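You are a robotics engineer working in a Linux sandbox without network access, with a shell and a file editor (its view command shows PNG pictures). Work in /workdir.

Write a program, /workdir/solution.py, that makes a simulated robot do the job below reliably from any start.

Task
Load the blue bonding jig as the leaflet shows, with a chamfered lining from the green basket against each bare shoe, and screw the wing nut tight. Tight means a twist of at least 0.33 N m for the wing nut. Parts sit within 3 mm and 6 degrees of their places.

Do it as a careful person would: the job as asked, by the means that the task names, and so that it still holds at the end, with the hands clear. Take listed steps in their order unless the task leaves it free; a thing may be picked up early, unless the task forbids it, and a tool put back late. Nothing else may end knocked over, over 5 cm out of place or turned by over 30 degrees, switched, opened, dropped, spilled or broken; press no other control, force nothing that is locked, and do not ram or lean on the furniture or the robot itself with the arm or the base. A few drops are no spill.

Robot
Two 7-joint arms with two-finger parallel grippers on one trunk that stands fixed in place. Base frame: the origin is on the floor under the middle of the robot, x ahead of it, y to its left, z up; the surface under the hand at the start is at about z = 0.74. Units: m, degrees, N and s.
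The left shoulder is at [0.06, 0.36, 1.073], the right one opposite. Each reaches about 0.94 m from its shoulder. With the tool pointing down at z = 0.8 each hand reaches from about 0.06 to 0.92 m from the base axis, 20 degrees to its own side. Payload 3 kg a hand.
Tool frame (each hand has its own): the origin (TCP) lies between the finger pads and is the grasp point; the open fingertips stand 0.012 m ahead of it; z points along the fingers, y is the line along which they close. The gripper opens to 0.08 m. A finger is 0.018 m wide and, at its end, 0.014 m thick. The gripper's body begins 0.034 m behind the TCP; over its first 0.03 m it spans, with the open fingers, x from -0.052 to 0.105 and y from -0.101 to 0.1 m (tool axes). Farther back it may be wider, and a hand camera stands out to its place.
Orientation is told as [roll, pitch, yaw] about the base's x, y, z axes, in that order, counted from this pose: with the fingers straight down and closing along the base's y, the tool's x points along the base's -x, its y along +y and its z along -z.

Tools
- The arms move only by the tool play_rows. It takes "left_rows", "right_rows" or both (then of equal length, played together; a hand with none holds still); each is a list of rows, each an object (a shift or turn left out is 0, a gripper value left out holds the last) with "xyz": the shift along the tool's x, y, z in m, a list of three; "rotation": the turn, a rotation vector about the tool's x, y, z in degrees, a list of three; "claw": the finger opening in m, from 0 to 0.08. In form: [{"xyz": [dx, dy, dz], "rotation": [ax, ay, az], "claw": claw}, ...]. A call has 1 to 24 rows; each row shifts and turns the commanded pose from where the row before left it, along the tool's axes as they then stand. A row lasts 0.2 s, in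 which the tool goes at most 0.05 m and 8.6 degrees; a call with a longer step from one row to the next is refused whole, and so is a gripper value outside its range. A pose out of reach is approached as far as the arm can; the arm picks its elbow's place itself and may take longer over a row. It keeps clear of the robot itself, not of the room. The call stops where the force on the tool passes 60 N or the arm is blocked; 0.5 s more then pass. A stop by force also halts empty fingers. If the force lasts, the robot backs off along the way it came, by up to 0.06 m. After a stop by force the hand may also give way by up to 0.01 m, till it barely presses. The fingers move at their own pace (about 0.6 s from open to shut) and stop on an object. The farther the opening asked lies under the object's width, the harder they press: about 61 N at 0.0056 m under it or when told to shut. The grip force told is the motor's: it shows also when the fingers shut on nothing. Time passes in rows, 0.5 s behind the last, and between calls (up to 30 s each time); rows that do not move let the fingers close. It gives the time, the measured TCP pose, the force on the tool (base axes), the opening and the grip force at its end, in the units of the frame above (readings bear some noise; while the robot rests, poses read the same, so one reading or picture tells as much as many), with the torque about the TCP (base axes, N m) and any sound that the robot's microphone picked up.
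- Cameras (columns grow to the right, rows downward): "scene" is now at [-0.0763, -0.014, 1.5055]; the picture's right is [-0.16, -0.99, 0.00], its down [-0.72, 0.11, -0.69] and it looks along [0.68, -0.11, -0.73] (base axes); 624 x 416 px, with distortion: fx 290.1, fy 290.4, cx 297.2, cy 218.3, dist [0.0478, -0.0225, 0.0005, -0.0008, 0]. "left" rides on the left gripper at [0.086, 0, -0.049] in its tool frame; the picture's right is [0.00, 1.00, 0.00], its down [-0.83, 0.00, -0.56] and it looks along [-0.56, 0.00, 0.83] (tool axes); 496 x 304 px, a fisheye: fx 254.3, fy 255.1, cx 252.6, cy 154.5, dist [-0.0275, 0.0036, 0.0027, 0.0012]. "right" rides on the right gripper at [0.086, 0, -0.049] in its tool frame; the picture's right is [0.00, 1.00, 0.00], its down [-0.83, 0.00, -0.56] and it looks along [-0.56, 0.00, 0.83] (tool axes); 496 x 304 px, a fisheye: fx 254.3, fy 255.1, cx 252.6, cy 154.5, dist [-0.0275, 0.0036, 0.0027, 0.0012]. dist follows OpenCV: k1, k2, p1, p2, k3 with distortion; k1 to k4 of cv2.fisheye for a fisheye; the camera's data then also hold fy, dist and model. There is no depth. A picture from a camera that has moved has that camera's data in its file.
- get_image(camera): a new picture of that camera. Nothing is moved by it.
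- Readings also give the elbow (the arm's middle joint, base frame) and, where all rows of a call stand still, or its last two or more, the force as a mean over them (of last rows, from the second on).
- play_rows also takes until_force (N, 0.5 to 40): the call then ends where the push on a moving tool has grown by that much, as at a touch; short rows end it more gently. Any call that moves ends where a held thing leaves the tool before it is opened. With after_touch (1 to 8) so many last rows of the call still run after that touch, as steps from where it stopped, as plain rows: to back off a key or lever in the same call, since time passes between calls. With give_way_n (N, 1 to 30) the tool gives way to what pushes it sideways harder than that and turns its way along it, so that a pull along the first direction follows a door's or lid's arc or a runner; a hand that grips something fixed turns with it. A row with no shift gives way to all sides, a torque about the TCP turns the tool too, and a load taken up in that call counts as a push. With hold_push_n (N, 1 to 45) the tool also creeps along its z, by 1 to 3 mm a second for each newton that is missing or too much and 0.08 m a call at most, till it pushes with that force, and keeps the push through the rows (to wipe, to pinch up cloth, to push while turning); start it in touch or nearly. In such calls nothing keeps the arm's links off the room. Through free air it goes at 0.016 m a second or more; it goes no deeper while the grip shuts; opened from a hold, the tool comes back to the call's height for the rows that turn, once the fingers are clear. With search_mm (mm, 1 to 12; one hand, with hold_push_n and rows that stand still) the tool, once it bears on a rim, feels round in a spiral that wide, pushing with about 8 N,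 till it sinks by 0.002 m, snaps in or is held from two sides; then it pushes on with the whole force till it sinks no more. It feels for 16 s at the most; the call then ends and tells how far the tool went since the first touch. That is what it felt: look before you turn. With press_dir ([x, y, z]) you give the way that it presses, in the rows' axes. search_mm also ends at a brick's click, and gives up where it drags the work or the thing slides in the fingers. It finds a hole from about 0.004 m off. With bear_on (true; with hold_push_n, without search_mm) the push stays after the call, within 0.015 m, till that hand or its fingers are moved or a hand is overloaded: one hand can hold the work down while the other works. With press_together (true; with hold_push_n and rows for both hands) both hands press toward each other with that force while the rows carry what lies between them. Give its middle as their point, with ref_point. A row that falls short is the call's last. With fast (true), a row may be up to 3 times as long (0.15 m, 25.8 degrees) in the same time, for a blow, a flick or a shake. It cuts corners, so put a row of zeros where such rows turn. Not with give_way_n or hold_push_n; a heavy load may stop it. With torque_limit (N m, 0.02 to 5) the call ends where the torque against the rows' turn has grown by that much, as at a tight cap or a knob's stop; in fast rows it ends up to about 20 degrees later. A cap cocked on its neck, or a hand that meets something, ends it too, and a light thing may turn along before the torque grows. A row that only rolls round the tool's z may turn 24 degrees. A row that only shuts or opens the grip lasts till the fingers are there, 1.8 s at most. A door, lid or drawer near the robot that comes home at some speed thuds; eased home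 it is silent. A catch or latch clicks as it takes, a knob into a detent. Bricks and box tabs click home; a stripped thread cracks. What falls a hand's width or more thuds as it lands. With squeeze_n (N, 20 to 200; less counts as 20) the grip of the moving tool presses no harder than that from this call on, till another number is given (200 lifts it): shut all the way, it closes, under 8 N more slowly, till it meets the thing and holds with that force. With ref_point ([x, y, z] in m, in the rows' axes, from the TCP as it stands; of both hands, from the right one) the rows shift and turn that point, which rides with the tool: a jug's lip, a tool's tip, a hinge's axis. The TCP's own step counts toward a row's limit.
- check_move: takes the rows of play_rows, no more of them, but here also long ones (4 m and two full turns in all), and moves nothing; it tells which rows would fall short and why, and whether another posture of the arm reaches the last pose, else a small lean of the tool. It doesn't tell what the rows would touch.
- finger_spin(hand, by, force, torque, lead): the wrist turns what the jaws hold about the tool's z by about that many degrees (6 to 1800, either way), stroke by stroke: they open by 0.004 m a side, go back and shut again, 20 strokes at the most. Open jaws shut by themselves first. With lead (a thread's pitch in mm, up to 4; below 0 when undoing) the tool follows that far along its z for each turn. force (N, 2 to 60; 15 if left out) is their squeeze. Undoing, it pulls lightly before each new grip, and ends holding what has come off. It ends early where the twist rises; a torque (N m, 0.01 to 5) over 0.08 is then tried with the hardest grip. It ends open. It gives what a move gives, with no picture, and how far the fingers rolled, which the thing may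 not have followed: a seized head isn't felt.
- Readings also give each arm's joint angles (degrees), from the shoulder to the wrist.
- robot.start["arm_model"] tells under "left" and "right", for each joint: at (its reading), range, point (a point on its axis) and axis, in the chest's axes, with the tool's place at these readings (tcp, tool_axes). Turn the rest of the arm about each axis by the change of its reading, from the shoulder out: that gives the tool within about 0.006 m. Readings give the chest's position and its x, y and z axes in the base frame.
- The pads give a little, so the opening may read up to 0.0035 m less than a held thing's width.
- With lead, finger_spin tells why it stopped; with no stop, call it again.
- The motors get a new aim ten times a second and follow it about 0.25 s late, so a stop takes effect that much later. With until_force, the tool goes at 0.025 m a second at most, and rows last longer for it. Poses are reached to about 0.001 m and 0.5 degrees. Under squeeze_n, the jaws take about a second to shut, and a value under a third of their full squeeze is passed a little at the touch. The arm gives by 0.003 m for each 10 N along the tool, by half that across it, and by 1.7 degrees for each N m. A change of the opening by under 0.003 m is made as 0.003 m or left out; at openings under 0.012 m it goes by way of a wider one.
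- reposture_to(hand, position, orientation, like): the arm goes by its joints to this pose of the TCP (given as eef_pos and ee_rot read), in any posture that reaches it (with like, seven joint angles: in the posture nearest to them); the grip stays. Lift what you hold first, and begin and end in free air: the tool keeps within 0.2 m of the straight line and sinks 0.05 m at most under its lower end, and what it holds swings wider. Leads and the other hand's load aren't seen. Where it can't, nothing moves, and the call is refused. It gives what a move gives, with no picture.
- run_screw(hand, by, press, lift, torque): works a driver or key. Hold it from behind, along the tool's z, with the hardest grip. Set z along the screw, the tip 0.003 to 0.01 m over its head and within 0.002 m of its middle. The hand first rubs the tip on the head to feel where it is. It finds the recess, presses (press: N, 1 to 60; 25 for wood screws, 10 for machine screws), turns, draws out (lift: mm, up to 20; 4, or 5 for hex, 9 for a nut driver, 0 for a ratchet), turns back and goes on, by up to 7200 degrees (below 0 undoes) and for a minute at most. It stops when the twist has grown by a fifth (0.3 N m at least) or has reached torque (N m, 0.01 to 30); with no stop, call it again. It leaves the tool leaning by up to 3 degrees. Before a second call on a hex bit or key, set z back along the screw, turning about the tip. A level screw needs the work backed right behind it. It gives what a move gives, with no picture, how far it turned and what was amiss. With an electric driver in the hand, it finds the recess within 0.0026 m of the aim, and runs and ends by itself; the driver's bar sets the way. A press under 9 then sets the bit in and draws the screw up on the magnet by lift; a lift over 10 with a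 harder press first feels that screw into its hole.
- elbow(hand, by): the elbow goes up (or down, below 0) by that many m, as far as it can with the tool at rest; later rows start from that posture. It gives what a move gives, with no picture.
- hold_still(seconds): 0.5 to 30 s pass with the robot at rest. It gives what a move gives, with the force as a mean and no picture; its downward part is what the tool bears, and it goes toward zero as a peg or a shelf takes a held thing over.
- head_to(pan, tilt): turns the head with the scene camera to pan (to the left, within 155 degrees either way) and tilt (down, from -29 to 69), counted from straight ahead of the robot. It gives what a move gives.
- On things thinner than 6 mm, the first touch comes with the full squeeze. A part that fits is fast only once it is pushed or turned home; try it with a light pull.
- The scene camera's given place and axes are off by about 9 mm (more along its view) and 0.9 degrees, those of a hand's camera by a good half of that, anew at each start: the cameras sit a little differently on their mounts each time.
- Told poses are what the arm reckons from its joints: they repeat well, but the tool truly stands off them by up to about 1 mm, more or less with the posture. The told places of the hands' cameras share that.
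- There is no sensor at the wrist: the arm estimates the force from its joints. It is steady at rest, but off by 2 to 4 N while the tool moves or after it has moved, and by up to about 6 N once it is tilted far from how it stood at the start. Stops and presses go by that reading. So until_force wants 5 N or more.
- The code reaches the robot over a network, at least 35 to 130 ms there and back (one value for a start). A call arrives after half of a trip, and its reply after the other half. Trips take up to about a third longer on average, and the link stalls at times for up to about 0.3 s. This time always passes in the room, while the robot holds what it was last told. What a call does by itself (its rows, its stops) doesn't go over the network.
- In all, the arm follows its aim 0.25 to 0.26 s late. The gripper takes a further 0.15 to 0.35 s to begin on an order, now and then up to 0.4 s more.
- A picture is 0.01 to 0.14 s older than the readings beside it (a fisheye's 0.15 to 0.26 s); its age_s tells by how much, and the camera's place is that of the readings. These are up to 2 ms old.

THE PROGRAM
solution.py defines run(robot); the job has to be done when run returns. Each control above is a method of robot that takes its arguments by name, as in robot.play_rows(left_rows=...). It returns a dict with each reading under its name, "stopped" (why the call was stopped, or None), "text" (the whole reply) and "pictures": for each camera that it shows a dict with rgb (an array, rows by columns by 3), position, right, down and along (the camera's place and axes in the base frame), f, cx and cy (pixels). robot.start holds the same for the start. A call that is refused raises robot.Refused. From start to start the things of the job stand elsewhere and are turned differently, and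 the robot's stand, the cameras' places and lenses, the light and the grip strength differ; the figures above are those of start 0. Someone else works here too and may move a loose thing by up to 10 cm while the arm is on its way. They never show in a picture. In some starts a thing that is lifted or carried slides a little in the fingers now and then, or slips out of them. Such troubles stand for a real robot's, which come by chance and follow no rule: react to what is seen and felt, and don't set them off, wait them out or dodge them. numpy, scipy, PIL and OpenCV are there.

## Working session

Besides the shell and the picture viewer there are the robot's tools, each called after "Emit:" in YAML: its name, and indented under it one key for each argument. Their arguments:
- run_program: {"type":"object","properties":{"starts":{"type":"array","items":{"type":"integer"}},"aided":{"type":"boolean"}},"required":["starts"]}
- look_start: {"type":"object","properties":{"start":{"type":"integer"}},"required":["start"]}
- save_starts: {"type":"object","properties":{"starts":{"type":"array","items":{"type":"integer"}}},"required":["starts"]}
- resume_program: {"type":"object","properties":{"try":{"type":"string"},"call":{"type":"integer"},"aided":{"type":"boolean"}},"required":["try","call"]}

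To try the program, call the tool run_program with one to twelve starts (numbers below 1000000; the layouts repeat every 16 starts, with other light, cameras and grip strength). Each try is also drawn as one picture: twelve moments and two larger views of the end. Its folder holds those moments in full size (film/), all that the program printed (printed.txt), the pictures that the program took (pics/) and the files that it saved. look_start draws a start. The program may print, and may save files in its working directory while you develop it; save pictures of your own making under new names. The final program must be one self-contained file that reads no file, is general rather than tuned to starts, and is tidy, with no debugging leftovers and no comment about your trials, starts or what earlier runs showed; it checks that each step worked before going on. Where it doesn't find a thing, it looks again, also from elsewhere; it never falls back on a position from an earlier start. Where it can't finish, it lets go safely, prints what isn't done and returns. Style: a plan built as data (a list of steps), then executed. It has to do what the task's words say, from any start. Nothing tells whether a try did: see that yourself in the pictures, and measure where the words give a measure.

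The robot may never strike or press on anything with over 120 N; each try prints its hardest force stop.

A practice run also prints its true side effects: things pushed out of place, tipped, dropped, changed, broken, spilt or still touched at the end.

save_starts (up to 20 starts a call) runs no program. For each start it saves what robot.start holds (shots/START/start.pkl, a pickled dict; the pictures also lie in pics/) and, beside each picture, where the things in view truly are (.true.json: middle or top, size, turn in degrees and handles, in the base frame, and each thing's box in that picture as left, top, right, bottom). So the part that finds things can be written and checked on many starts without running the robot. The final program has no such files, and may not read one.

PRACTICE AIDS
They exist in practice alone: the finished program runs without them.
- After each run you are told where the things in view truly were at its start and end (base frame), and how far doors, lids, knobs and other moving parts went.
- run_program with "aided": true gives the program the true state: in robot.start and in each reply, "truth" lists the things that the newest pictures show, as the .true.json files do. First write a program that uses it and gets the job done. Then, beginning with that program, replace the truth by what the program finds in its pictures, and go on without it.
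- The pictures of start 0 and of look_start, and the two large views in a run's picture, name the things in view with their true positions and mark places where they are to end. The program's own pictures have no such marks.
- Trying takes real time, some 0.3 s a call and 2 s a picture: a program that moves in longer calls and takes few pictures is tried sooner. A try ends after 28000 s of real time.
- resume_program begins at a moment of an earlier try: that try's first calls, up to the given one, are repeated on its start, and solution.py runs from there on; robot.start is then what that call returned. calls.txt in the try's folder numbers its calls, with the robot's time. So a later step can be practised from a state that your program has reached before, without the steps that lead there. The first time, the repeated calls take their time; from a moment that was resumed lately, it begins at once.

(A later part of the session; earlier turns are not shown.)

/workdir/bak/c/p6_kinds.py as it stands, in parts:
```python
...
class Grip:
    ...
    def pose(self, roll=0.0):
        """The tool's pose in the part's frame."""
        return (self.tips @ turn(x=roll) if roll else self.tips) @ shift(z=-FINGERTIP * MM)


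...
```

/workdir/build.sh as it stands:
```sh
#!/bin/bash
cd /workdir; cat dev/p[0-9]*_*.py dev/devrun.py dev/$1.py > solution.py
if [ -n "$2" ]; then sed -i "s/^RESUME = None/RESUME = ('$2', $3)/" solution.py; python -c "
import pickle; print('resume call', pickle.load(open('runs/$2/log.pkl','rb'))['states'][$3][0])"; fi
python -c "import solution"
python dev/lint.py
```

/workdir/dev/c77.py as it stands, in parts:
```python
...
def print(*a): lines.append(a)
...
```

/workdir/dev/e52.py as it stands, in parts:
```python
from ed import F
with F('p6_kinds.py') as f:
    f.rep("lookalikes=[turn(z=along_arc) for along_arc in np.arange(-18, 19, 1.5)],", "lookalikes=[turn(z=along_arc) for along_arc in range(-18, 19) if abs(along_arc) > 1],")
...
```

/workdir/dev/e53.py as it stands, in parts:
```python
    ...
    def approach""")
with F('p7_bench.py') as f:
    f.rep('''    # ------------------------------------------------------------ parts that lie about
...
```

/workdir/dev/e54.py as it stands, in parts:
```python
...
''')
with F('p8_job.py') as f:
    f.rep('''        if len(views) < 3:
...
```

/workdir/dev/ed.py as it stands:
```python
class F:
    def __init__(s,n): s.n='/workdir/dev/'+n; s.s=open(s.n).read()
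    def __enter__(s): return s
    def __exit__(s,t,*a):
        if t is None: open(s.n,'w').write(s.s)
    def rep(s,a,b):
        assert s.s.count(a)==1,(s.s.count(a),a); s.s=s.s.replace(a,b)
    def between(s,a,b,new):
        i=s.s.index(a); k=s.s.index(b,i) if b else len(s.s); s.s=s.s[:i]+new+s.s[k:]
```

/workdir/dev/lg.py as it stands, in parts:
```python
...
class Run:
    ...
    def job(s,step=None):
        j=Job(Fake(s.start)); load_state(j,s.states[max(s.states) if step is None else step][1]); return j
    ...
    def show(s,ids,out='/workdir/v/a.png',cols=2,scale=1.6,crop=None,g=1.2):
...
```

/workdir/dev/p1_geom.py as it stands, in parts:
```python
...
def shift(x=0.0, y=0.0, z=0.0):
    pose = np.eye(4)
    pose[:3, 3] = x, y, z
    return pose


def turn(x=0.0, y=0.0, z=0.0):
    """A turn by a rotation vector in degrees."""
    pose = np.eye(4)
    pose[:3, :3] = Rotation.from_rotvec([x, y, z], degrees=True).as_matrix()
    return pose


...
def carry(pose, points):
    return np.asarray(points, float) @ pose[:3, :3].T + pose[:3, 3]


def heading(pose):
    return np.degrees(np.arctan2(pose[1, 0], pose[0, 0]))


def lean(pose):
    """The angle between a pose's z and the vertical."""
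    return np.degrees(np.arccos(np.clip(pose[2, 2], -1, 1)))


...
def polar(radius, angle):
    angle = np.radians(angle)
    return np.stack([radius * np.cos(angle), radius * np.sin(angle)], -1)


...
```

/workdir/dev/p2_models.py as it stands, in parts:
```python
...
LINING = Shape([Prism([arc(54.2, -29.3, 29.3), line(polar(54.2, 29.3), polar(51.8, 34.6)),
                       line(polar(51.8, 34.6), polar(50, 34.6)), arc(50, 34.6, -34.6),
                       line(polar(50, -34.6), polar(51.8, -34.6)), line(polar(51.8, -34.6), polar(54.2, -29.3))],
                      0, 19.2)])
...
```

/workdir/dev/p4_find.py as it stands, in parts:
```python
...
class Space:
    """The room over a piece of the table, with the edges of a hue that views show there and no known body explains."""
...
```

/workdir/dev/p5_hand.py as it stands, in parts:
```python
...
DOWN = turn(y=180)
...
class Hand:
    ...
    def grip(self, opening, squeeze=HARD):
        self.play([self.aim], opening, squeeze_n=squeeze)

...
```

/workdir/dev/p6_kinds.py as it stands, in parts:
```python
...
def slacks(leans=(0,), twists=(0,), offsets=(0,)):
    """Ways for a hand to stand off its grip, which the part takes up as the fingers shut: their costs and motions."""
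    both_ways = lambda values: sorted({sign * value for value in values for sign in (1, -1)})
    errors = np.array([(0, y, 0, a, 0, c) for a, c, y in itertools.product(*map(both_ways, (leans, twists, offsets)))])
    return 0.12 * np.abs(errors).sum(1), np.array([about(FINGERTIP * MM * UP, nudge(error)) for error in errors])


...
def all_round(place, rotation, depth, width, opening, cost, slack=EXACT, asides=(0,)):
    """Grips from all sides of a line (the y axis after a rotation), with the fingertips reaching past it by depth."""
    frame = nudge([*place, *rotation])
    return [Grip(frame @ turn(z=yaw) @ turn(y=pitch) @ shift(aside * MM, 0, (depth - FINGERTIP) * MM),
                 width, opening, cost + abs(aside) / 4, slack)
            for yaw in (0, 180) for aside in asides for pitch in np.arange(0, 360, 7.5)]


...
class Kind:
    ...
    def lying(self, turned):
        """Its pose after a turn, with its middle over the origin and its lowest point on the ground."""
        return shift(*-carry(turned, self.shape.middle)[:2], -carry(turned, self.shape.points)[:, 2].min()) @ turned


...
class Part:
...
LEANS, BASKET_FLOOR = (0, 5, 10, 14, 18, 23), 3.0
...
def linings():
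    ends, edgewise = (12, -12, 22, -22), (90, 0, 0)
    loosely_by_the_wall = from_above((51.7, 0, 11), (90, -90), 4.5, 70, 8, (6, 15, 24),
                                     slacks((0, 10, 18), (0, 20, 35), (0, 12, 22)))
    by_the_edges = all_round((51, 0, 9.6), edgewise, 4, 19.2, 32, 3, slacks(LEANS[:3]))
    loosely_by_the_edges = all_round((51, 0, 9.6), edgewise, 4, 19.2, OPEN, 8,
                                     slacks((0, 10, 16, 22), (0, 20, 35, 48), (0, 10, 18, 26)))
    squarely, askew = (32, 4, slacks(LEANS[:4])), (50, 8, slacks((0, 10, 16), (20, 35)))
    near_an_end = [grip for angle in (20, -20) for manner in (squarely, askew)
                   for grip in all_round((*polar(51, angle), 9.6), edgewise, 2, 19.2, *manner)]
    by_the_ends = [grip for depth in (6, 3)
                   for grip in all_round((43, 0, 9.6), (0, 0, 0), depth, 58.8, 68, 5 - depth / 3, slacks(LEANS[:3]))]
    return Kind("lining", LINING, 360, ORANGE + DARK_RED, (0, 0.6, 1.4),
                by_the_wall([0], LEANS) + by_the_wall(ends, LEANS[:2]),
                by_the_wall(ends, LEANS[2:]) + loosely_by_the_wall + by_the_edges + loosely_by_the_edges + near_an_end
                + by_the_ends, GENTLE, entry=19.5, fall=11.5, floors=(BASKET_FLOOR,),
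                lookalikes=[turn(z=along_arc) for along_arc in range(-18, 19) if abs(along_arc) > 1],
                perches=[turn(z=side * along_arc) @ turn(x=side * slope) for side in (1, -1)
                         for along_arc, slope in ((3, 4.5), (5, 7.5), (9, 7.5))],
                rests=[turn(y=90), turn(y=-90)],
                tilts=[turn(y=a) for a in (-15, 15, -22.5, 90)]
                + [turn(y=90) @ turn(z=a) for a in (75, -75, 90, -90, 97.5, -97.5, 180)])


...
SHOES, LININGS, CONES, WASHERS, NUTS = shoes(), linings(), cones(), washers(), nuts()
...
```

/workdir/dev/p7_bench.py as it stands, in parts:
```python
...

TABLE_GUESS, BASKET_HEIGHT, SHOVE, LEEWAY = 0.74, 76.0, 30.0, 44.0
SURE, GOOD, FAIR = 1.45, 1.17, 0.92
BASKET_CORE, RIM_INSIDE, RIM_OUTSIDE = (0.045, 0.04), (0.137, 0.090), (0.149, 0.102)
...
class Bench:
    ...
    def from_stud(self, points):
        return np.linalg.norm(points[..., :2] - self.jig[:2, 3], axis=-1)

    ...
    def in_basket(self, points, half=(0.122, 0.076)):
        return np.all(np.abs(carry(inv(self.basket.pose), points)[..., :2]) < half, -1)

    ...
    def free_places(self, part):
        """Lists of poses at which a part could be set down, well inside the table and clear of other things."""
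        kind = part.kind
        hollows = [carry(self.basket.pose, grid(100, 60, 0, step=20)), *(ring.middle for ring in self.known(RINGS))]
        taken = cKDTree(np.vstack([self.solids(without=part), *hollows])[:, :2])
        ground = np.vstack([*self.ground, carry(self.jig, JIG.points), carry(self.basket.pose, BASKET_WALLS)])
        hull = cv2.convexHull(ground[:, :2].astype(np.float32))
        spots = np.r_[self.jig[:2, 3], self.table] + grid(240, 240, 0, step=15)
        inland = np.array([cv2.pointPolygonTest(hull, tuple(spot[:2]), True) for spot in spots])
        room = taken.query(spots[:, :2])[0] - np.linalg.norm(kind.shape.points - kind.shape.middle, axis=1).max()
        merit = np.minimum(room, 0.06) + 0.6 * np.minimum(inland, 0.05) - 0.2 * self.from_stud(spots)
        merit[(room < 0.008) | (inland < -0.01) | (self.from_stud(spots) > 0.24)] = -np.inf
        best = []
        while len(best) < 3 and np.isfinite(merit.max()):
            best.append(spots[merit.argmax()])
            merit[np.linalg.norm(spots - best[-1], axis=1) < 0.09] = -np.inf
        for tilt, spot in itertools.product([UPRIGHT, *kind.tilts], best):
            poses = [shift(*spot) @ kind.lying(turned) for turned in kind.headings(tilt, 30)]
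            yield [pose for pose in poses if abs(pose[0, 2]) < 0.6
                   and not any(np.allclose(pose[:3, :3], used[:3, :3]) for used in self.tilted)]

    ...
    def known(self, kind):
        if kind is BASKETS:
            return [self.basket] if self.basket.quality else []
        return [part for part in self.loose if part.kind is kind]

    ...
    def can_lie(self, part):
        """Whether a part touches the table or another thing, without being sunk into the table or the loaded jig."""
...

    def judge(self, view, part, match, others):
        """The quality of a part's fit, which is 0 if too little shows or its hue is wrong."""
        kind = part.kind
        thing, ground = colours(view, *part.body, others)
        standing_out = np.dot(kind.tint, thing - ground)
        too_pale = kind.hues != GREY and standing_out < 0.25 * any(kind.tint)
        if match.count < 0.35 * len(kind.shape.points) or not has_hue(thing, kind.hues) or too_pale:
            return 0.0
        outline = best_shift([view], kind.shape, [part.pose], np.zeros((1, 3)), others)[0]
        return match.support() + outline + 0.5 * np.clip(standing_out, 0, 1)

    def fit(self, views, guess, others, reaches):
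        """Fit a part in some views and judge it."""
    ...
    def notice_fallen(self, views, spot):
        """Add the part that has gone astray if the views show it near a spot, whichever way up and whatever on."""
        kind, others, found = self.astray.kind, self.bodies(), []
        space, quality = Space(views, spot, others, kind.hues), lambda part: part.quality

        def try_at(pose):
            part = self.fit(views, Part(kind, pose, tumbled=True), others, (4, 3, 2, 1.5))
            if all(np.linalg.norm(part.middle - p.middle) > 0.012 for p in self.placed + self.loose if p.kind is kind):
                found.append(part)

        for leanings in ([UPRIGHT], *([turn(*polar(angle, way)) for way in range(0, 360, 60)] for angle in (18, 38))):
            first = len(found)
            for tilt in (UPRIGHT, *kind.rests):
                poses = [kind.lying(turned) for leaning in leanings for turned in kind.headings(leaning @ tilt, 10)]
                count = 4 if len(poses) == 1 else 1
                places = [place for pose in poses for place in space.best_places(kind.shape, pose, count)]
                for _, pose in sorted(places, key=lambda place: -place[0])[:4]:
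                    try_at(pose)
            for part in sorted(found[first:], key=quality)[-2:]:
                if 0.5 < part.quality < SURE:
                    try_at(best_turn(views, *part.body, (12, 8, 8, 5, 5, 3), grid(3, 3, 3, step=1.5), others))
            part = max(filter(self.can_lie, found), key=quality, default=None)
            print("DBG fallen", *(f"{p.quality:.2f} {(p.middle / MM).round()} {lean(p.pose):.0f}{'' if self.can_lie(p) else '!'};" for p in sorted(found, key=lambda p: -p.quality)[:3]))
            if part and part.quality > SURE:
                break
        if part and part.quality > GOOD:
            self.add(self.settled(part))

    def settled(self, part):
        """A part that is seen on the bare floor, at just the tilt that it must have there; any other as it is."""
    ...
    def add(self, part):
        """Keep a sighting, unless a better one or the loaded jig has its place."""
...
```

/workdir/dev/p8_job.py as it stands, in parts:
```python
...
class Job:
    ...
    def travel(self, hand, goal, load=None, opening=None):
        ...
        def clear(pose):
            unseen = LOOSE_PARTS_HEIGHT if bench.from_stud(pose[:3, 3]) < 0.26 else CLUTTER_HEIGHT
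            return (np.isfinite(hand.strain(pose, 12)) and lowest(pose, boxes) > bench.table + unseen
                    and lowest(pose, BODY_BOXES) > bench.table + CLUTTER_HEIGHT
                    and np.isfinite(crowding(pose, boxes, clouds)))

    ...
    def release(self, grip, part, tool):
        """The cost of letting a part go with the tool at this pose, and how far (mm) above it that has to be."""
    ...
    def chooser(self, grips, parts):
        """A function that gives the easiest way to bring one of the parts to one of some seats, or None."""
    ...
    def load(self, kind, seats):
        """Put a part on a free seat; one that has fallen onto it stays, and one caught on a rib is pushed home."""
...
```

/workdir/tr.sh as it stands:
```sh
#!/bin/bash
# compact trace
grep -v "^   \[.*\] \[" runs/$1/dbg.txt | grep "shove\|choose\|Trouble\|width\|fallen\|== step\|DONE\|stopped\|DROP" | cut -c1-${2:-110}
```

```bash
cd /workdir/dev; python - <<'E'
from lg import *
r=Run('067_start140'); r.show([170,176],cols=2,scale=1.8)
E
grep -l "passed its limit" ../runs/0[4-6]*/dbg.txt | while read f; do echo $f; grep -B2 "passed its limit" $f | cut -c1-110 | head -4; done
```

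```text
../runs/046_start73/dbg.txt
DBG held 0.88 216 [-0.58 -0.07  0.74  0.57  0.97 -0.07]
DBG line up [ 0.55 -0.15 -0.74 -0.06  0.01  0.03] [ 0.64  0.76 -0.    0.    0.63 -0.58]
   [398] stopped: stopped in row 8 (right hand): the force on the tool passed its limit at 60 N (the readings 
../runs/050_start79/dbg.txt
ROOM 565 lean 90 up 1 [ 112.1 -312.2    6.8] basket [-33.7  -9.3  -1.9]
DBG shove lining right False [29.1  7.2  0. ] [0. 0.] [726.3 -43.  764.2] (104.8431280971495, array([-9.9, 10.
   [568] stopped: stopped in row 8 (right hand): the force on the tool passed its limit at 60 N (the readings 
../runs/062_start114/dbg.txt
DBG held 0.95 216 [ 0.82 -0.07  0.46 -0.09  2.48 -0.58]
DBG line up [-0.52  0.27  0.07 -0.02  0.07 -0.02] [ 0.51 -0.97  0.04 -0.03  1.99 -0.83]
   [141] stopped: stopped in row 8 (right hand): the force on the tool passed its limit at 60 N (the readings 
../runs/067_start139/dbg.txt
   [889] stopped: stopped in row 7 (left hand): the force on the tool changed by as much as was asked; the com
DBG lowered 11.08125 16.565957447808977 [ 0.8 -0.9  0.6]
   [890] stopped: stopped in row 2 (left hand): the force on the tool passed its limit at 60 N (the readings a
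   [890] ['stops so far: 1, the hardest at 60 N']
../runs/067_start140/dbg.txt
DBG line up [-0.54  0.74  0.36  0.08  0.1   0.05] [-1.07  0.95 -0.1   0.35  0.4   1.18]
DBG lowered 10.003125 10.95494330640212 [ 1.  -1.9 -0.7]
   [173] stopped: stopped in row 1 (right hand): the force on the tool passed its limit at 60 N (the readings 
```

View /workdir/v/a.png

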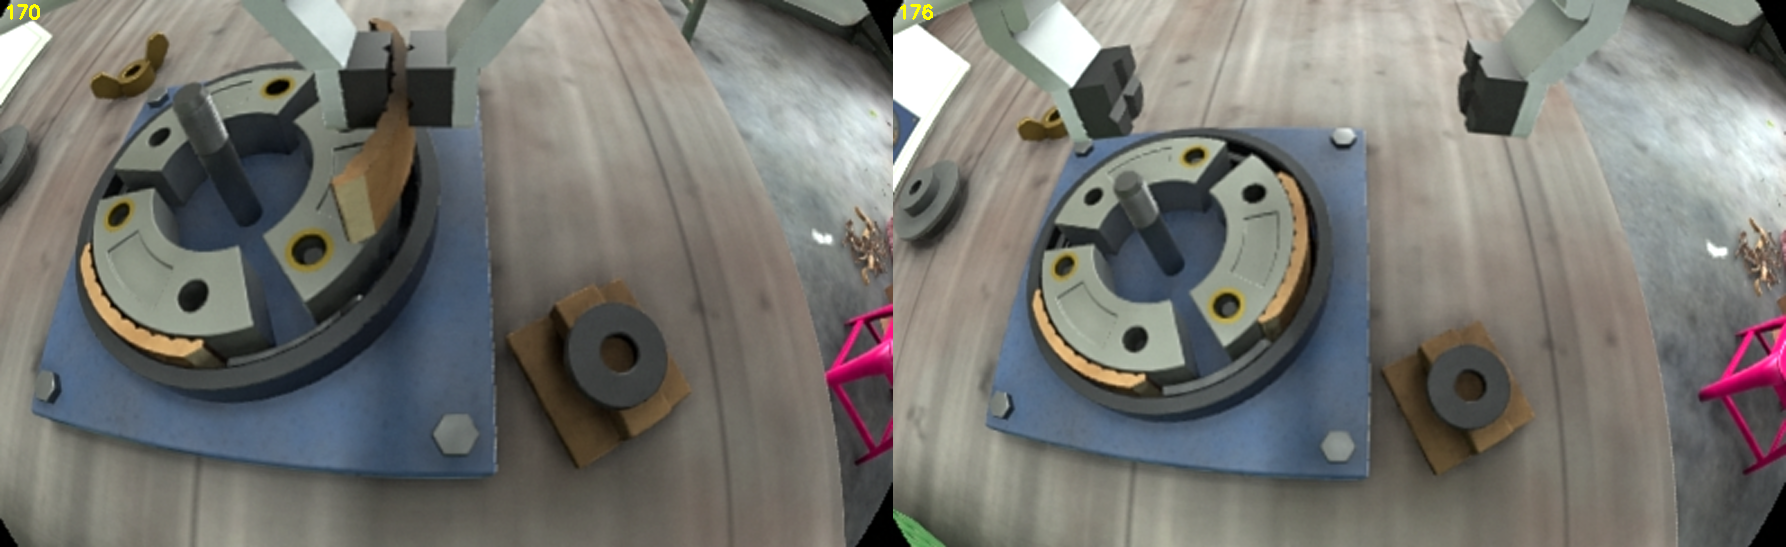

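```bash
cd /workdir/dev; cat c96.py; cd ..; ./tr.sh 067_start138 130 | sed -n '/step 6/,$p' | head -40; echo; ./tr.sh 067_start142 130 | sed -n '/DROP lining/,$p' | head -30; cat dev/t9.py dev/t13.py
```

```text
from lg import *
np.set_printoptions(precision=2,suppress=True,linewidth=170)
for name in ('067_start138','067_start142'):
    r=Run(name); j=r.job(8); b=j.bench
    p=b.known(LININGS)[0]; print(name,p.middle,p.pose[2,:3])
    spot={'067_start138':(0.76,-0.035),'067_start142':(0.474,-0.178)}[name]
    for yaw in (0,45,90,135):
        p.pose=shift(*spot,b.table)@LININGS.lying(turn(z=yaw)@turn(y=-90)); p.tumbled=False; p.quality=0
        ch=j.chooser([*LININGS.grips,*LININGS.other_grips],[p])
        out=[]
        for k,places in enumerate(b.free_places(p)):
            w=ch(places); out.append('.' if w is None else '#')
        print(yaw,p.pose[2,0].round(),''.join(out))
== step 6 stand the first lining between a shoe and the ring call 115 cpu 59
DBG choose left [ 47.94 -19.37  11.63] 22 lean 0 0 6 6
DBG width 3.9
DBG DROP lining at [ 15.55 152.44 114.5 ] lean 36
Trouble: the lining slipped from the fingers.
DBG fallen 1.76 [504. 236. 755.] 89; 1.75 [504. 236. 755.] 90; 1.75 [504. 236. 755.] 90;
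DBG choose left [51.7   0.   11.63] 22 lean 0 0 15 6
DBG width 3.9
== step 7 stand the second lining between a shoe and the ring call 177 cpu 96
DBG choose left [51.7   0.   15.13] 10 lean 0 0 15 6
DBG width 3.5999999999999996
   [193] stopped: stopped in row 9 (left hand): the force on the tool changed by as much as was asked; the commanded pose now lies
== step 8 stand the third lining between a shoe and the ring call 201 cpu 104
DBG choose right [48.8   0.    8.05] 68 lean 90 90 15 15
DBG width 58.2
   [214] stopped: stopped in row 5 (right hand): the held thing left the tool; the commanded pose is now the measured one
Trouble: the right arm was held up: stopped in row 5 (right hand): the held thing left the tool; the commanded pose is now the mea
DBG fallen 1.92 [558. 275. 755.] 93; 1.92 [558. 275. 755.] 87; 1.90 [558. 276. 755.] 93;
DBG choose left [47.03  0.52  9.6 ] 80.0 lean 90 90 7 8
DBG width 19.2
DBG fallen 2.00 [759. -35. 753.] 91; 1.99 [759. -35. 753.] 89; 1.99 [759. -35. 753.] 91;
DBG choose left [ 45.99 -16.93   9.6 ] 32 lean 90 90 15 15
DBG width 18.9
DBG fallen 1.97 [759. -34. 755.] 90; 1.97 [759. -34. 755.] 90; 1.96 [760. -34. 753.] 92;
DBG choose right [47.14  1.04  9.6 ] 32 lean 90 90 15 15
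DBG width 19.2
DBG fallen 1.83 [761. -34. 754.] 89; 1.81 [760. -34. 754.] 91; 1.81 [760. -34. 754.] 88;
DBG choose right [47.14 -1.04  9.6 ] 32 lean 90 90 15 15
DBG width 19.2
Trouble: no grip brings the lining to its seat.
DBG fallen 1.94 [760. -35. 754.] 90; 1.93 [760. -35. 754.] 90; 1.93 [760. -35. 754.] 90;
DBG choose right [47.   0.   9.6] 32 lean 90 90 0 0
DBG width 19.2
DBG fallen 1.76 [760. -34. 754.] 88; 1.76 [760. -34. 754.] 92; 1.69 [760. -34. 754.] 88;
DBG choose right [47.03 -0.52  9.6 ] 32 lean 90 90 8 8
DBG width 19.2
DBG fallen 1.79 [761. -35. 754.] 88; 1.79 [761. -35. 754.] 92; 1.79 [761. -35. 754.] 88;
DBG shove lining right False [-21.88  20.52   0.  ] [0. 0.] [788.31 -51.34 762.93] (31.838296174163176, array([ -0., -10.,  -0.]))
DBG shoved [-1.11 -1.12  0.57] [ 0.7 -0.5  2.5] 0.0
Trouble: no hand can bring the lining to its seat.

DBG DROP lining at [ 16.98 207.83 112.51] lean 40
Trouble: the lining slipped from the fingers.
DBG fallen 1.90 [510. 208. 750.] 91; 1.85 [511. 209. 750.] 91; 1.83 [511. 209. 750.] 89;
DBG choose right [51.7   0.   11.63] 22 lean 0 0 15 6
DBG width 4.0
   [146] stopped: stopped in row 6 (right hand): the force on the tool changed by as much as was asked; the commanded pose now lie
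== step 7 stand the second lining between a shoe and the ring call 156 cpu 60
DBG choose right [51.7   0.   15.75] 10 lean 0 0 26 12
DBG width 3.7
== step 8 stand the third lining between a shoe and the ring call 180 cpu 68
DBG choose right [45.94 17.7   9.6 ] 32 lean 90 90 9 8
DBG width 19.0
DBG fallen 1.99 [ 474. -178.  747.] 92; 1.95 [ 474. -178.  747.] 91; 1.95 [ 474. -178.  747.] 91;
DBG choose right [47.14  1.04  9.6 ] 32 lean 90 90 15 15
DBG width 19.2
DBG fallen 2.05 [ 474. -179.  748.] 91; 2.05 [ 474. -179.  748.] 91; 2.05 [ 474. -179.  748.] 91;
DBG choose right [47.14 -1.04  9.6 ] 32 lean 90 90 15 15
DBG width 19.2
DBG fallen 1.99 [ 473. -178.  748.] 90; 1.99 [ 473. -178.  748.] 90; 1.98 [ 473. -178.  748.] 89;
DBG choose right [47.14 -1.04  9.6 ] 32 lean 90 90 15 15
DBG width 19.2
Trouble: no grip brings the lining to its seat.
DBG fallen 1.86 [ 474. -178.  747.] 89; 1.85 [ 474. -178.  747.] 88; 1.85 [ 474. -178.  747.] 88;
DBG choose right [47.  -0.   9.6] 32 lean 90 90 0 0
DBG width 19.2
   [312] stopped: stopped in row 17 (right hand): the force on the tool changed by as much as was asked; the commanded pose now li
DBG fallen 1.97 [ 475. -179.  746.] 89; 1.97 [ 475. -179.  746.] 91; 1.96 [ 475. -179.  746.] 90;
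DBG choose right [47.  -0.   9.6] 32 lean 90 90 0 0
DBG width 19.2
DBG fallen 2.02 [ 476. -179.  747.] 90; 2.01 [ 476. -179.  747.] 90; 1.99 [ 476. -179.  747.] 90;


RESUME = None
DROPS = (4, 6, 8, 9)
def run(robot):
    import pickle, time, traceback
    np.set_printoptions(precision=2, suppress=True, linewidth=170, legacy="1.25")
    rec, states, first = Recorder(robot), {}, 0
    try:
        if RESUME:
            old = pickle.load(open(f"/workdir/runs/{RESUME[0]}/log.pkl", "rb")); first = RESUME[1]
            rec.n = old["states"][first][0]; rec.log = old["log"][:rec.n + 1]; rec.start = unstrip(rec.log[0][2]); states = {k: v for k, v in old["states"].items() if k < first}
        job = Job(rec)
        if RESUME: load_state(job, old["states"][first][1])
        if first == 99: first = max(states)
        result = "ALL DONE"
        rng = np.random.default_rng(int(abs(robot.start["left_eef_pos"][0]) * 1e4 + robot.start["pictures"]["left"]["f"] * 100))
        plain, drops = job.carry_to, set()
        def carry_to(way, height):
            b, h = job.bench, way.hand
            if height != 30 and len(b.placed) not in drops and len(b.placed) in DROPS:
                drops.add(len(b.placed))
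                real, got = h.move, []
                h.move = lambda *goals, **kw: got.extend(goals)
                load = carry(way.held, way.part.kind.shape.points)
                job.travel(h, raised(way.seat @ inv(way.held), height), load=load)
                h.move = real
                poses = [h.aim]
                for g in got: poses += h.path(poses[-1], g, LOADED_STRIDE) + [g]
                h.play(poses[1:rng.integers(5, 9)])
                boxes = np.concatenate([hand_boxes(way.grip.loose, 0), [[load.min(0), load.max(0)]]])
                for _ in range(60):
                    x = rng.uniform(-1, 1, 3) * (12 if way.part.kind is RINGS else 50)
                    pose = h.aim @ nudge([*rng.uniform(-20, 20, 2), -10, *x])
                    if all(h.strain(p) < 2 and lowest(p, boxes) > b.table + 0.03 and np.isfinite(crowding(p, boxes, b.clouds(margin=5.0))) for p in h.path(h.aim, pose, 10)):
                        h.move(pose); break
                print("DBG DROP", way.part.kind.name, "at", as_six(inv(b.jig) @ h.aim)[:3], "lean", round(lean(h.aim @ way.held)))
                h.grip(way.grip.loose); h.move(raised(h.aim, 40)); h.grip(way.grip.width - 8)
                job.check_hold(way)
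            plain(way, height)
        job.carry_to = carry_to
        for i, (words, *step) in list(enumerate(PLAN))[first:]:
            states[i] = rec.n, dump_state(job)
            print("== step", i, words, "call", rec.n, "cpu", round(time.process_time()))
            if not job.carry_out(*step):
                result = "NOT DONE " + words; break
        states[99] = rec.n, dump_state(job)
        job.withdraw()
    except Exception:
        print(traceback.format_exc()); result = "CRASH " + traceback.format_exc()[-300:]
    finally:
        pickle.dump(dict(log=rec.log, states=states), open("log.pkl", "wb"))
    print(result)


RESUME = None
def run(robot):
    import pickle, time, traceback
    np.set_printoptions(precision=1, suppress=True, linewidth=170, legacy="1.25")
    rec, states = Recorder(robot), {}
    try:
        job = Job(rec); b = job.bench
        job.get_bearings(); job.take_stock()
        for _ in range(2): job.carry_out("load", LININGS, ROUND_THE_JIG)
        rng = np.random.default_rng(int(b.jig[0, 3] * 1e5)); home = b.basket.pose
        room = job.make_room
        def make_room(p, seats):
            states[rec.n] = rec.n, dump_state(job)
            print("ROOM", rec.n, "lean", round(lean(p.pose)), "up", round(p.pose[2, 0]), carry(inv(b.basket.pose), p.middle) / MM, "basket", as_six(inv(home) @ b.basket.pose)[[0, 1, 5]])
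            room(p, seats)
        job.make_room = make_room
        carry_to, drops = job.carry_to, [0]
        def dropping(way, height):
            if drops[0] >= 3: return carry_to(way, height)
            drops[0] += 1; h = way.hand
            print("TOOK at", carry(inv(b.basket.pose), way.part.middle) / MM, "basket", as_six(inv(home) @ b.basket.pose)[[0, 1, 5]])
            sx, sy = rng.choice([-1, 1], 2)
            spot = carry(b.basket.pose, (sx * 0.100, sy * 0.058, 0.112))
            goal = tool_pose(spot, h.bearing(spot) - 55 * h.sign + rng.uniform(-40, 40), 0, rng.choice([0, 25]))
            goal = shift(*(spot - carry(goal @ way.held, LINING.middle))[:2], 0) @ goal
            job.travel(h, goal, carry(way.held, LINING.points))
            b.astray.pose = h.pose @ way.held; h.grip(way.grip.width + 20); job.holding = False; job.way = None
            raise Trouble("DROP")
        job.carry_to = dropping
        for _ in range(2):
            if job.carry_out("load", LININGS, ROUND_THE_JIG): print("DONE"); break
    except Exception:
        print(traceback.format_exc()[-380:])
    finally:
        states[99] = rec.n, dump_state(job)
        pickle.dump(dict(log=rec.log, states=states), open("log.pkl", "wb"))
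```

```bash
cd /workdir/dev && export OMP_NUM_THREADS=1 OPENBLAS_NUM_THREADS=1; cat > e55.py <<'E'
from ed import F
with F('p6_kinds.py') as f:
    f.rep('''    by_the_edges = all_round((51, 0, 9.6), edgewise, 4, 19.2, 32, 3, slacks(LEANS[:3]))
''','''    by_the_edges = all_round((51, 0, 9.6), edgewise, 4, 19.2, 32, 3, slacks(LEANS[:3])) + [
        grip for angle in (0, 10, -10) for grip in all_round((*polar(51, angle), 9.6), edgewise, 0.5, 19.2, 32, 6)]
''')
E
python e55.py; cat > c102.py <<'E'
from lg import *
np.set_printoptions(precision=2,suppress=True,linewidth=170)
name=sys.argv[1]
r=Run(name); j=r.job(8); b=j.bench
p=b.known(LININGS)[0]; p.tumbled=False; p.quality=0
spots=[]
for places in b.free_places(p):
    if places: spots.append(carry(places[0],LINING.middle)[:2])
    if len(spots)==3: break
for spot in spots[:2]:
  print(name,spot)
  for yaw in range(0,180,30):
        p.pose=shift(*spot,b.table)@LININGS.lying(turn(z=yaw)@turn(y=-90)); t=time.time()
        ch=j.chooser([*LININGS.grips,*LININGS.other_grips],[p])
        out=[]; first=None
        for k,places in enumerate(b.free_places(p)):
            w=ch(places); out.append('.' if w is None else '#'); first=first or w
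        w=first
        print(yaw,p.pose[0,2].round(1),''.join(out),round(time.time()-t),w and (w.hand.side,[round(lean(x)) for x in (w.grasp@DOWN,w.seat@w.grip.pose@DOWN)],round(j.release(w.grip,p,w.seat@w.grip.pose)[1],1)))
E
(timeout 560 python c102.py 067_start138 >o1.txt & timeout 560 python c102.py 067_start142 >o2.txt; wait); cat o1.txt o2.txt
```

```text
067_start138 [ 0.76 -0.04]
0 -1.0 .....................##.##.######### 5 ('left', [45, 45], 5.0)
30 -0.9 .....................##....###...### 6 ('left', [45, 45], 5.0)
60 -0.5 .....................##....###...### 4 ('left', [45, 45], 5.0)
90 -0.0 .....................##....###...### 4 ('left', [45, 45], 5.0)
120 0.5 .....................##....###...### 5 ('left', [45, 45], 5.0)
150 0.9 .....................##....###...### 4 ('right', [45, 45], 5.0)
067_start138 [ 0.69 -0.1 ]
0 -1.0 .....................##.##.######### 4 ('left', [45, 45], 5.0)
30 -0.9 .....................##.##.######### 5 ('right', [45, 45], 5.0)
60 -0.5 .....................##....#####.### 4 ('left', [45, 45], 5.0)
90 -0.0 .....................##....###...### 4 ('left', [45, 45], 5.0)
120 0.5 .....................##....###...### 4 ('left', [45, 45], 5.0)
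150 0.9 ........................##....###### 6 ('left', [45, 45], 5.0)
067_start142 [ 0.47 -0.18]
0 -1.0 .....................############### 4 ('right', [45, 45], 5.0)
30 -0.9 .....................############### 5 ('right', [45, 45], 5.0)
60 -0.5 .....................############### 5 ('right', [45, 45], 5.0)
90 -0.0 .....................############### 5 ('left', [45, 45], 5.0)
120 0.5 .....................###...######### 5 ('left', [45, 45], 5.0)
150 0.9 .....................############### 5 ('left', [45, 45], 5.0)
067_start142 [ 0.56 -0.19]
0 -1.0 .....................############### 4 ('right', [45, 45], 5.0)
30 -0.9 .....................############### 4 ('right', [45, 45], 5.0)
60 -0.5 .....................############### 4 ('right', [45, 45], 5.0)
90 -0.0 .....................###...###...### 4 ('left', [45, 45], 5.0)
120 0.5 .....................###...###...### 4 ('left', [45, 45], 5.0)
150 0.9 ........................###...###### 4 ('right', [45, 45], 5.0)
```

```bash
cd /workdir; ./tr.sh 067_start141 130 | sed -n '/DROP lining/,$p' | head -40; cd dev; python - <<'E'
from lg import *
r=Run('067_start141'); b=r.job(6).bench; print(b.jig[:3,3],b.basket.middle,heading(b.basket.pose))
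E
cd ..; grep -h "DBG fallen" runs/0[4-6]*/dbg.txt | awk '{print substr($3,1,3)}' | sort | uniq -c | tr '\n' ' '
```

```text
DBG DROP lining at [-11.96 173.37 113.82] lean 39
Trouble: the lining slipped from the fingers.
DBG fallen 1.71 [470. 216. 755.] 90; 1.70 [470. 216. 755.] 90; 1.46 [475. 217. 751.] 91;
DBG choose right [51.7   0.   11.63] 22 lean 0 0 15 6
DBG width 3.7
== step 7 stand the second lining between a shoe and the ring call 151 cpu 75
DBG choose right [51.7   0.   12.25] 22 lean 0 0 18 12
DBG width 3.7
== step 8 stand the third lining between a shoe and the ring call 174 cpu 82
DBG choose right [ 49.86 -16.93   9.6 ] 50 lean 90 90 15 15
DBG width 11.5
Trouble: the grip missed the lining.
DBG fallen 1.78 [478. 233. 755.] 91; 1.78 [478. 233. 755.] 89; 1.77 [478. 233. 755.] 91;
DBG choose right [48.8   0.    8.05] 68 lean 90 90 15 15
DBG choose right [45.97  0.    9.21] 68 lean 90 90 9 8
DBG shove lining right False [-28.62  -8.98   0.  ] [0. 0.] [529.94 253.71 766.64] (137.42741851725785, array([-23.,  -0.,   0.]))
DBG shoved [-0.5  -0.33  0.26] [-0.3  2.3  0. ] 0.0
Trouble: no hand can bring the lining to its seat.
DBG fallen 1.79 [460. 222. 753.] 90; 1.78 [460. 222. 753.] 90; 1.51 [463. 225. 751.] 92;
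DBG choose right [48.8   0.    8.05] 68 lean 90 90 15 15
DBG width 58.3
DBG fallen 1.58 [ 878. -154.  755.] 2; 1.40 [ 878. -151.  755.] 4; 1.40 [756. -45. 751.] 90;
DBG choose right [ 47.94 -19.37  12.85] 22 lean 0 0 18 18
   [252] stopped: stopped in row 7 (right hand): the force on the tool changed by as much as was asked; the commanded pose now lie
Trouble: the fingers met something at the lining.
DBG fallen 1.28 [ 894. -177.  755.] 1; 1.27 [ 895. -177.  754.] 1; 1.12 [ 896. -177.  755.] 2;
DBG fallen 1.33 [ 894. -176.  755.] 2; 1.32 [ 894. -176.  754.] 2; 1.28 [ 894. -177.  755.] 1;
DBG fallen 1.33 [ 894. -176.  755.] 2; 1.32 [ 894. -176.  754.] 2; 1.28 [ 894. -177.  755.] 1;
DBG choose right [ 47.94 -19.37  12.85] 22 lean 0 0 18 18
DBG fallen 1.36 [ 895. -177.  755.] 1; 1.36 [ 895. -176.  755.] 1; 1.35 [ 895. -176.  755.] 1;
DBG fallen 1.36 [ 895. -177.  755.] 1; 1.36 [ 895. -176.  755.] 1; 1.35 [ 895. -176.  755.] 1;
DBG fallen 1.36 [ 895. -177.  755.] 1; 1.36 [ 895. -176.  755.] 1; 1.35 [ 895. -176.  755.] 1;
DBG choose right [ 47.94 -19.37  12.85] 22 lean 0 0 18 18
DBG fallen 1.31 [ 895. -177.  755.] 0; 1.20 [ 896. -177.  756.] 3; 1.14 [ 894. -179.  755.] 2;
DBG fallen 1.31 [ 895. -177.  755.] 0; 1.20 [ 896. -177.  756.] 3; 1.14 [ 894. -179.  755.] 2;
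DBG fallen 1.31 [ 895. -177.  755.] 0; 1.20 [ 896. -177.  756.] 3; 1.14 [ 894. -179.  755.] 2;
DBG choose right [ 47.94 -19.37  12.85] 22 lean 0 0 18 18
DBG fallen 1.38 [ 895. -177.  754.] 2; 1.37 [ 895. -176.  755.] 2; 1.34 [ 896. -176.  754.] 2;
DBG fallen 1.38 [ 895. -177.  754.] 2; 1.37 [ 895. -176.  755.] 2; 1.34 [ 896. -176.  754.] 2;
DBG fallen 1.38 [ 895. -177.  754.] 2; 1.37 [ 895. -176.  755.] 2; 1.34 [ 896. -176.  754.] 2;
[0.64 0.08 0.76] [0.43 0.22 0.82] 47.41531745533908
     60 0.0       2 0.3       6 0.4       5 0.5       2 0.6       8 0.7      10 0.8       4 0.9      13 1.0       9 1.1       8 1.2     133 1.3      39 1.4      37 1.5      62 1.6      94 1.7      69 1.8      60 1.9      24 2.0       7 2.1       1 2.2 
```

```bash
cd /workdir/dev && export OMP_NUM_THREADS=1 OPENBLAS_NUM_THREADS=1; cat > e56.py <<'E'
from ed import F
with F('p7_bench.py') as f:
    f.rep('TABLE_GUESS, BASKET_HEIGHT, SHOVE, LEEWAY = 0.74, 76.0, 30.0, 44.0','TABLE_GUESS, WORK_RADIUS, BASKET_HEIGHT, SHOVE, LEEWAY = 0.74, 0.24, 76.0, 30.0, 44.0')
    f.rep('(self.from_stud(spots) > 0.24)','(self.from_stud(spots) > WORK_RADIUS)')
    f.rep('''    def judge(self, view''','''    def is_foreign(self, part):
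        """Whether it is a lining so far from the basket and the jig that it must belong to some other stock."""
        return (part.kind is LININGS and self.from_stud(part.middle) > WORK_RADIUS + 0.05
                and not self.in_basket(part.middle, np.add(RIM_OUTSIDE, 0.12)))

    def judge(self, view''')
    f.rep('''        space, quality = Space(views, spot, others, kind.hues), lambda part: part.quality

        def try_at(pose):
            part = self.fit(views, Part(kind, pose, tumbled=True), others, (4, 3, 2, 1.5))
            if all(np.linalg.norm(part.middle - p.middle) > 0.012 for p in self.placed + self.loose if p.kind is kind):
                found.append(part)
''','''        space = Space(views, spot, others, kind.hues)
        merit = lambda part: part.quality - 2.5 * max(np.linalg.norm((part.middle - spot)[:2]) - 0.06, 0)

        def try_at(pose):
            part = self.fit(views, Part(kind, pose, tumbled=True), others, (4, 3, 2, 1.5))
            apart = (np.linalg.norm(part.middle - p.middle) for p in self.placed + self.loose if p.kind is kind)
            if min(apart, default=1) > 0.012 and not self.is_foreign(part):
                found.append(part)
''')
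    f.rep('sorted(found[first:], key=quality)','sorted(found[first:], key=merit)')
    f.rep('max(filter(self.can_lie, found), key=quality, default=None)','max((part for part in found if part.quality > GOOD and self.can_lie(part)), key=merit, default=None)')
    f.rep('''        if part and part.quality > GOOD:
            self.add(self.settled(part))''','''        if part:
            self.add(self.settled(part))''')
with F('p8_job.py') as f:
    f.rep('bench.from_stud(pose[:3, 3]) < 0.26 else','bench.from_stud(pose[:3, 3]) < WORK_RADIUS + 0.02 else')
E
python e56.py; python - <<'E'
import json,glob,numpy as np
seen={}
for f in sorted(glob.glob('/workdir/shots/*/pics/*scene*.true.json')+glob.glob('/workdir/shots/*/*scene*.true.json')):
    s=int(f.split('/')[3]); 
    if s%16 in seen: continue
    d=json.load(open(f)); seen[s%16]=d
d=seen[0]; print(type(d), (d if isinstance(d,list) else d)[0] if isinstance(d,list) else list(d.items())[:1])
print([t['name'] for t in (d if isinstance(d,list) else d['things'])])
E
```

```text
<class 'dict'> [('time_s', 0.0)]
['clamp ring', 'spreader cone', 'chamfered lining', 'bare clutch shoe', 'chamfered lining', 'bare clutch shoe', 'chamfered lining', 'bare clutch shoe', 'thick washer', 'wing nut', 'washer rest', 'green basket', 'leaflet', 'red-taped bundle']
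```

```bash
cd /workdir/dev && python - <<'E'
import json,glob,numpy as np,collections
D=collections.defaultdict(list)
for f in sorted(glob.glob('/workdir/shots/*/pics/*scene*.true.json')+glob.glob('/workdir/shots/*/*scene*.true.json')):
    d=json.load(open(f))['things']; g={t['name']:t for t in d}
    for t in d:
        if 'bundle' in t['name'] and 'green basket' in g:
            k=lambda t: np.array(t.get('middle') or t.get('top'))[:2]
            D[t['name']].append(round(float(np.linalg.norm(k(t)-k(g['green basket']))),2))
        else: D[t['name']].append(9)
for k,v in D.items(): print(k,len(v),min(v))
E
cd ..; ./build.sh t9
```

```text
unused {'WING'}Traceback (most recent call last):
  File "<stdin>", line 8, in <module>
  File "<stdin>", line 7, in <lambda>
IndexError: too many indices for array: array is 0-dimensional, but 1 were indexed
```

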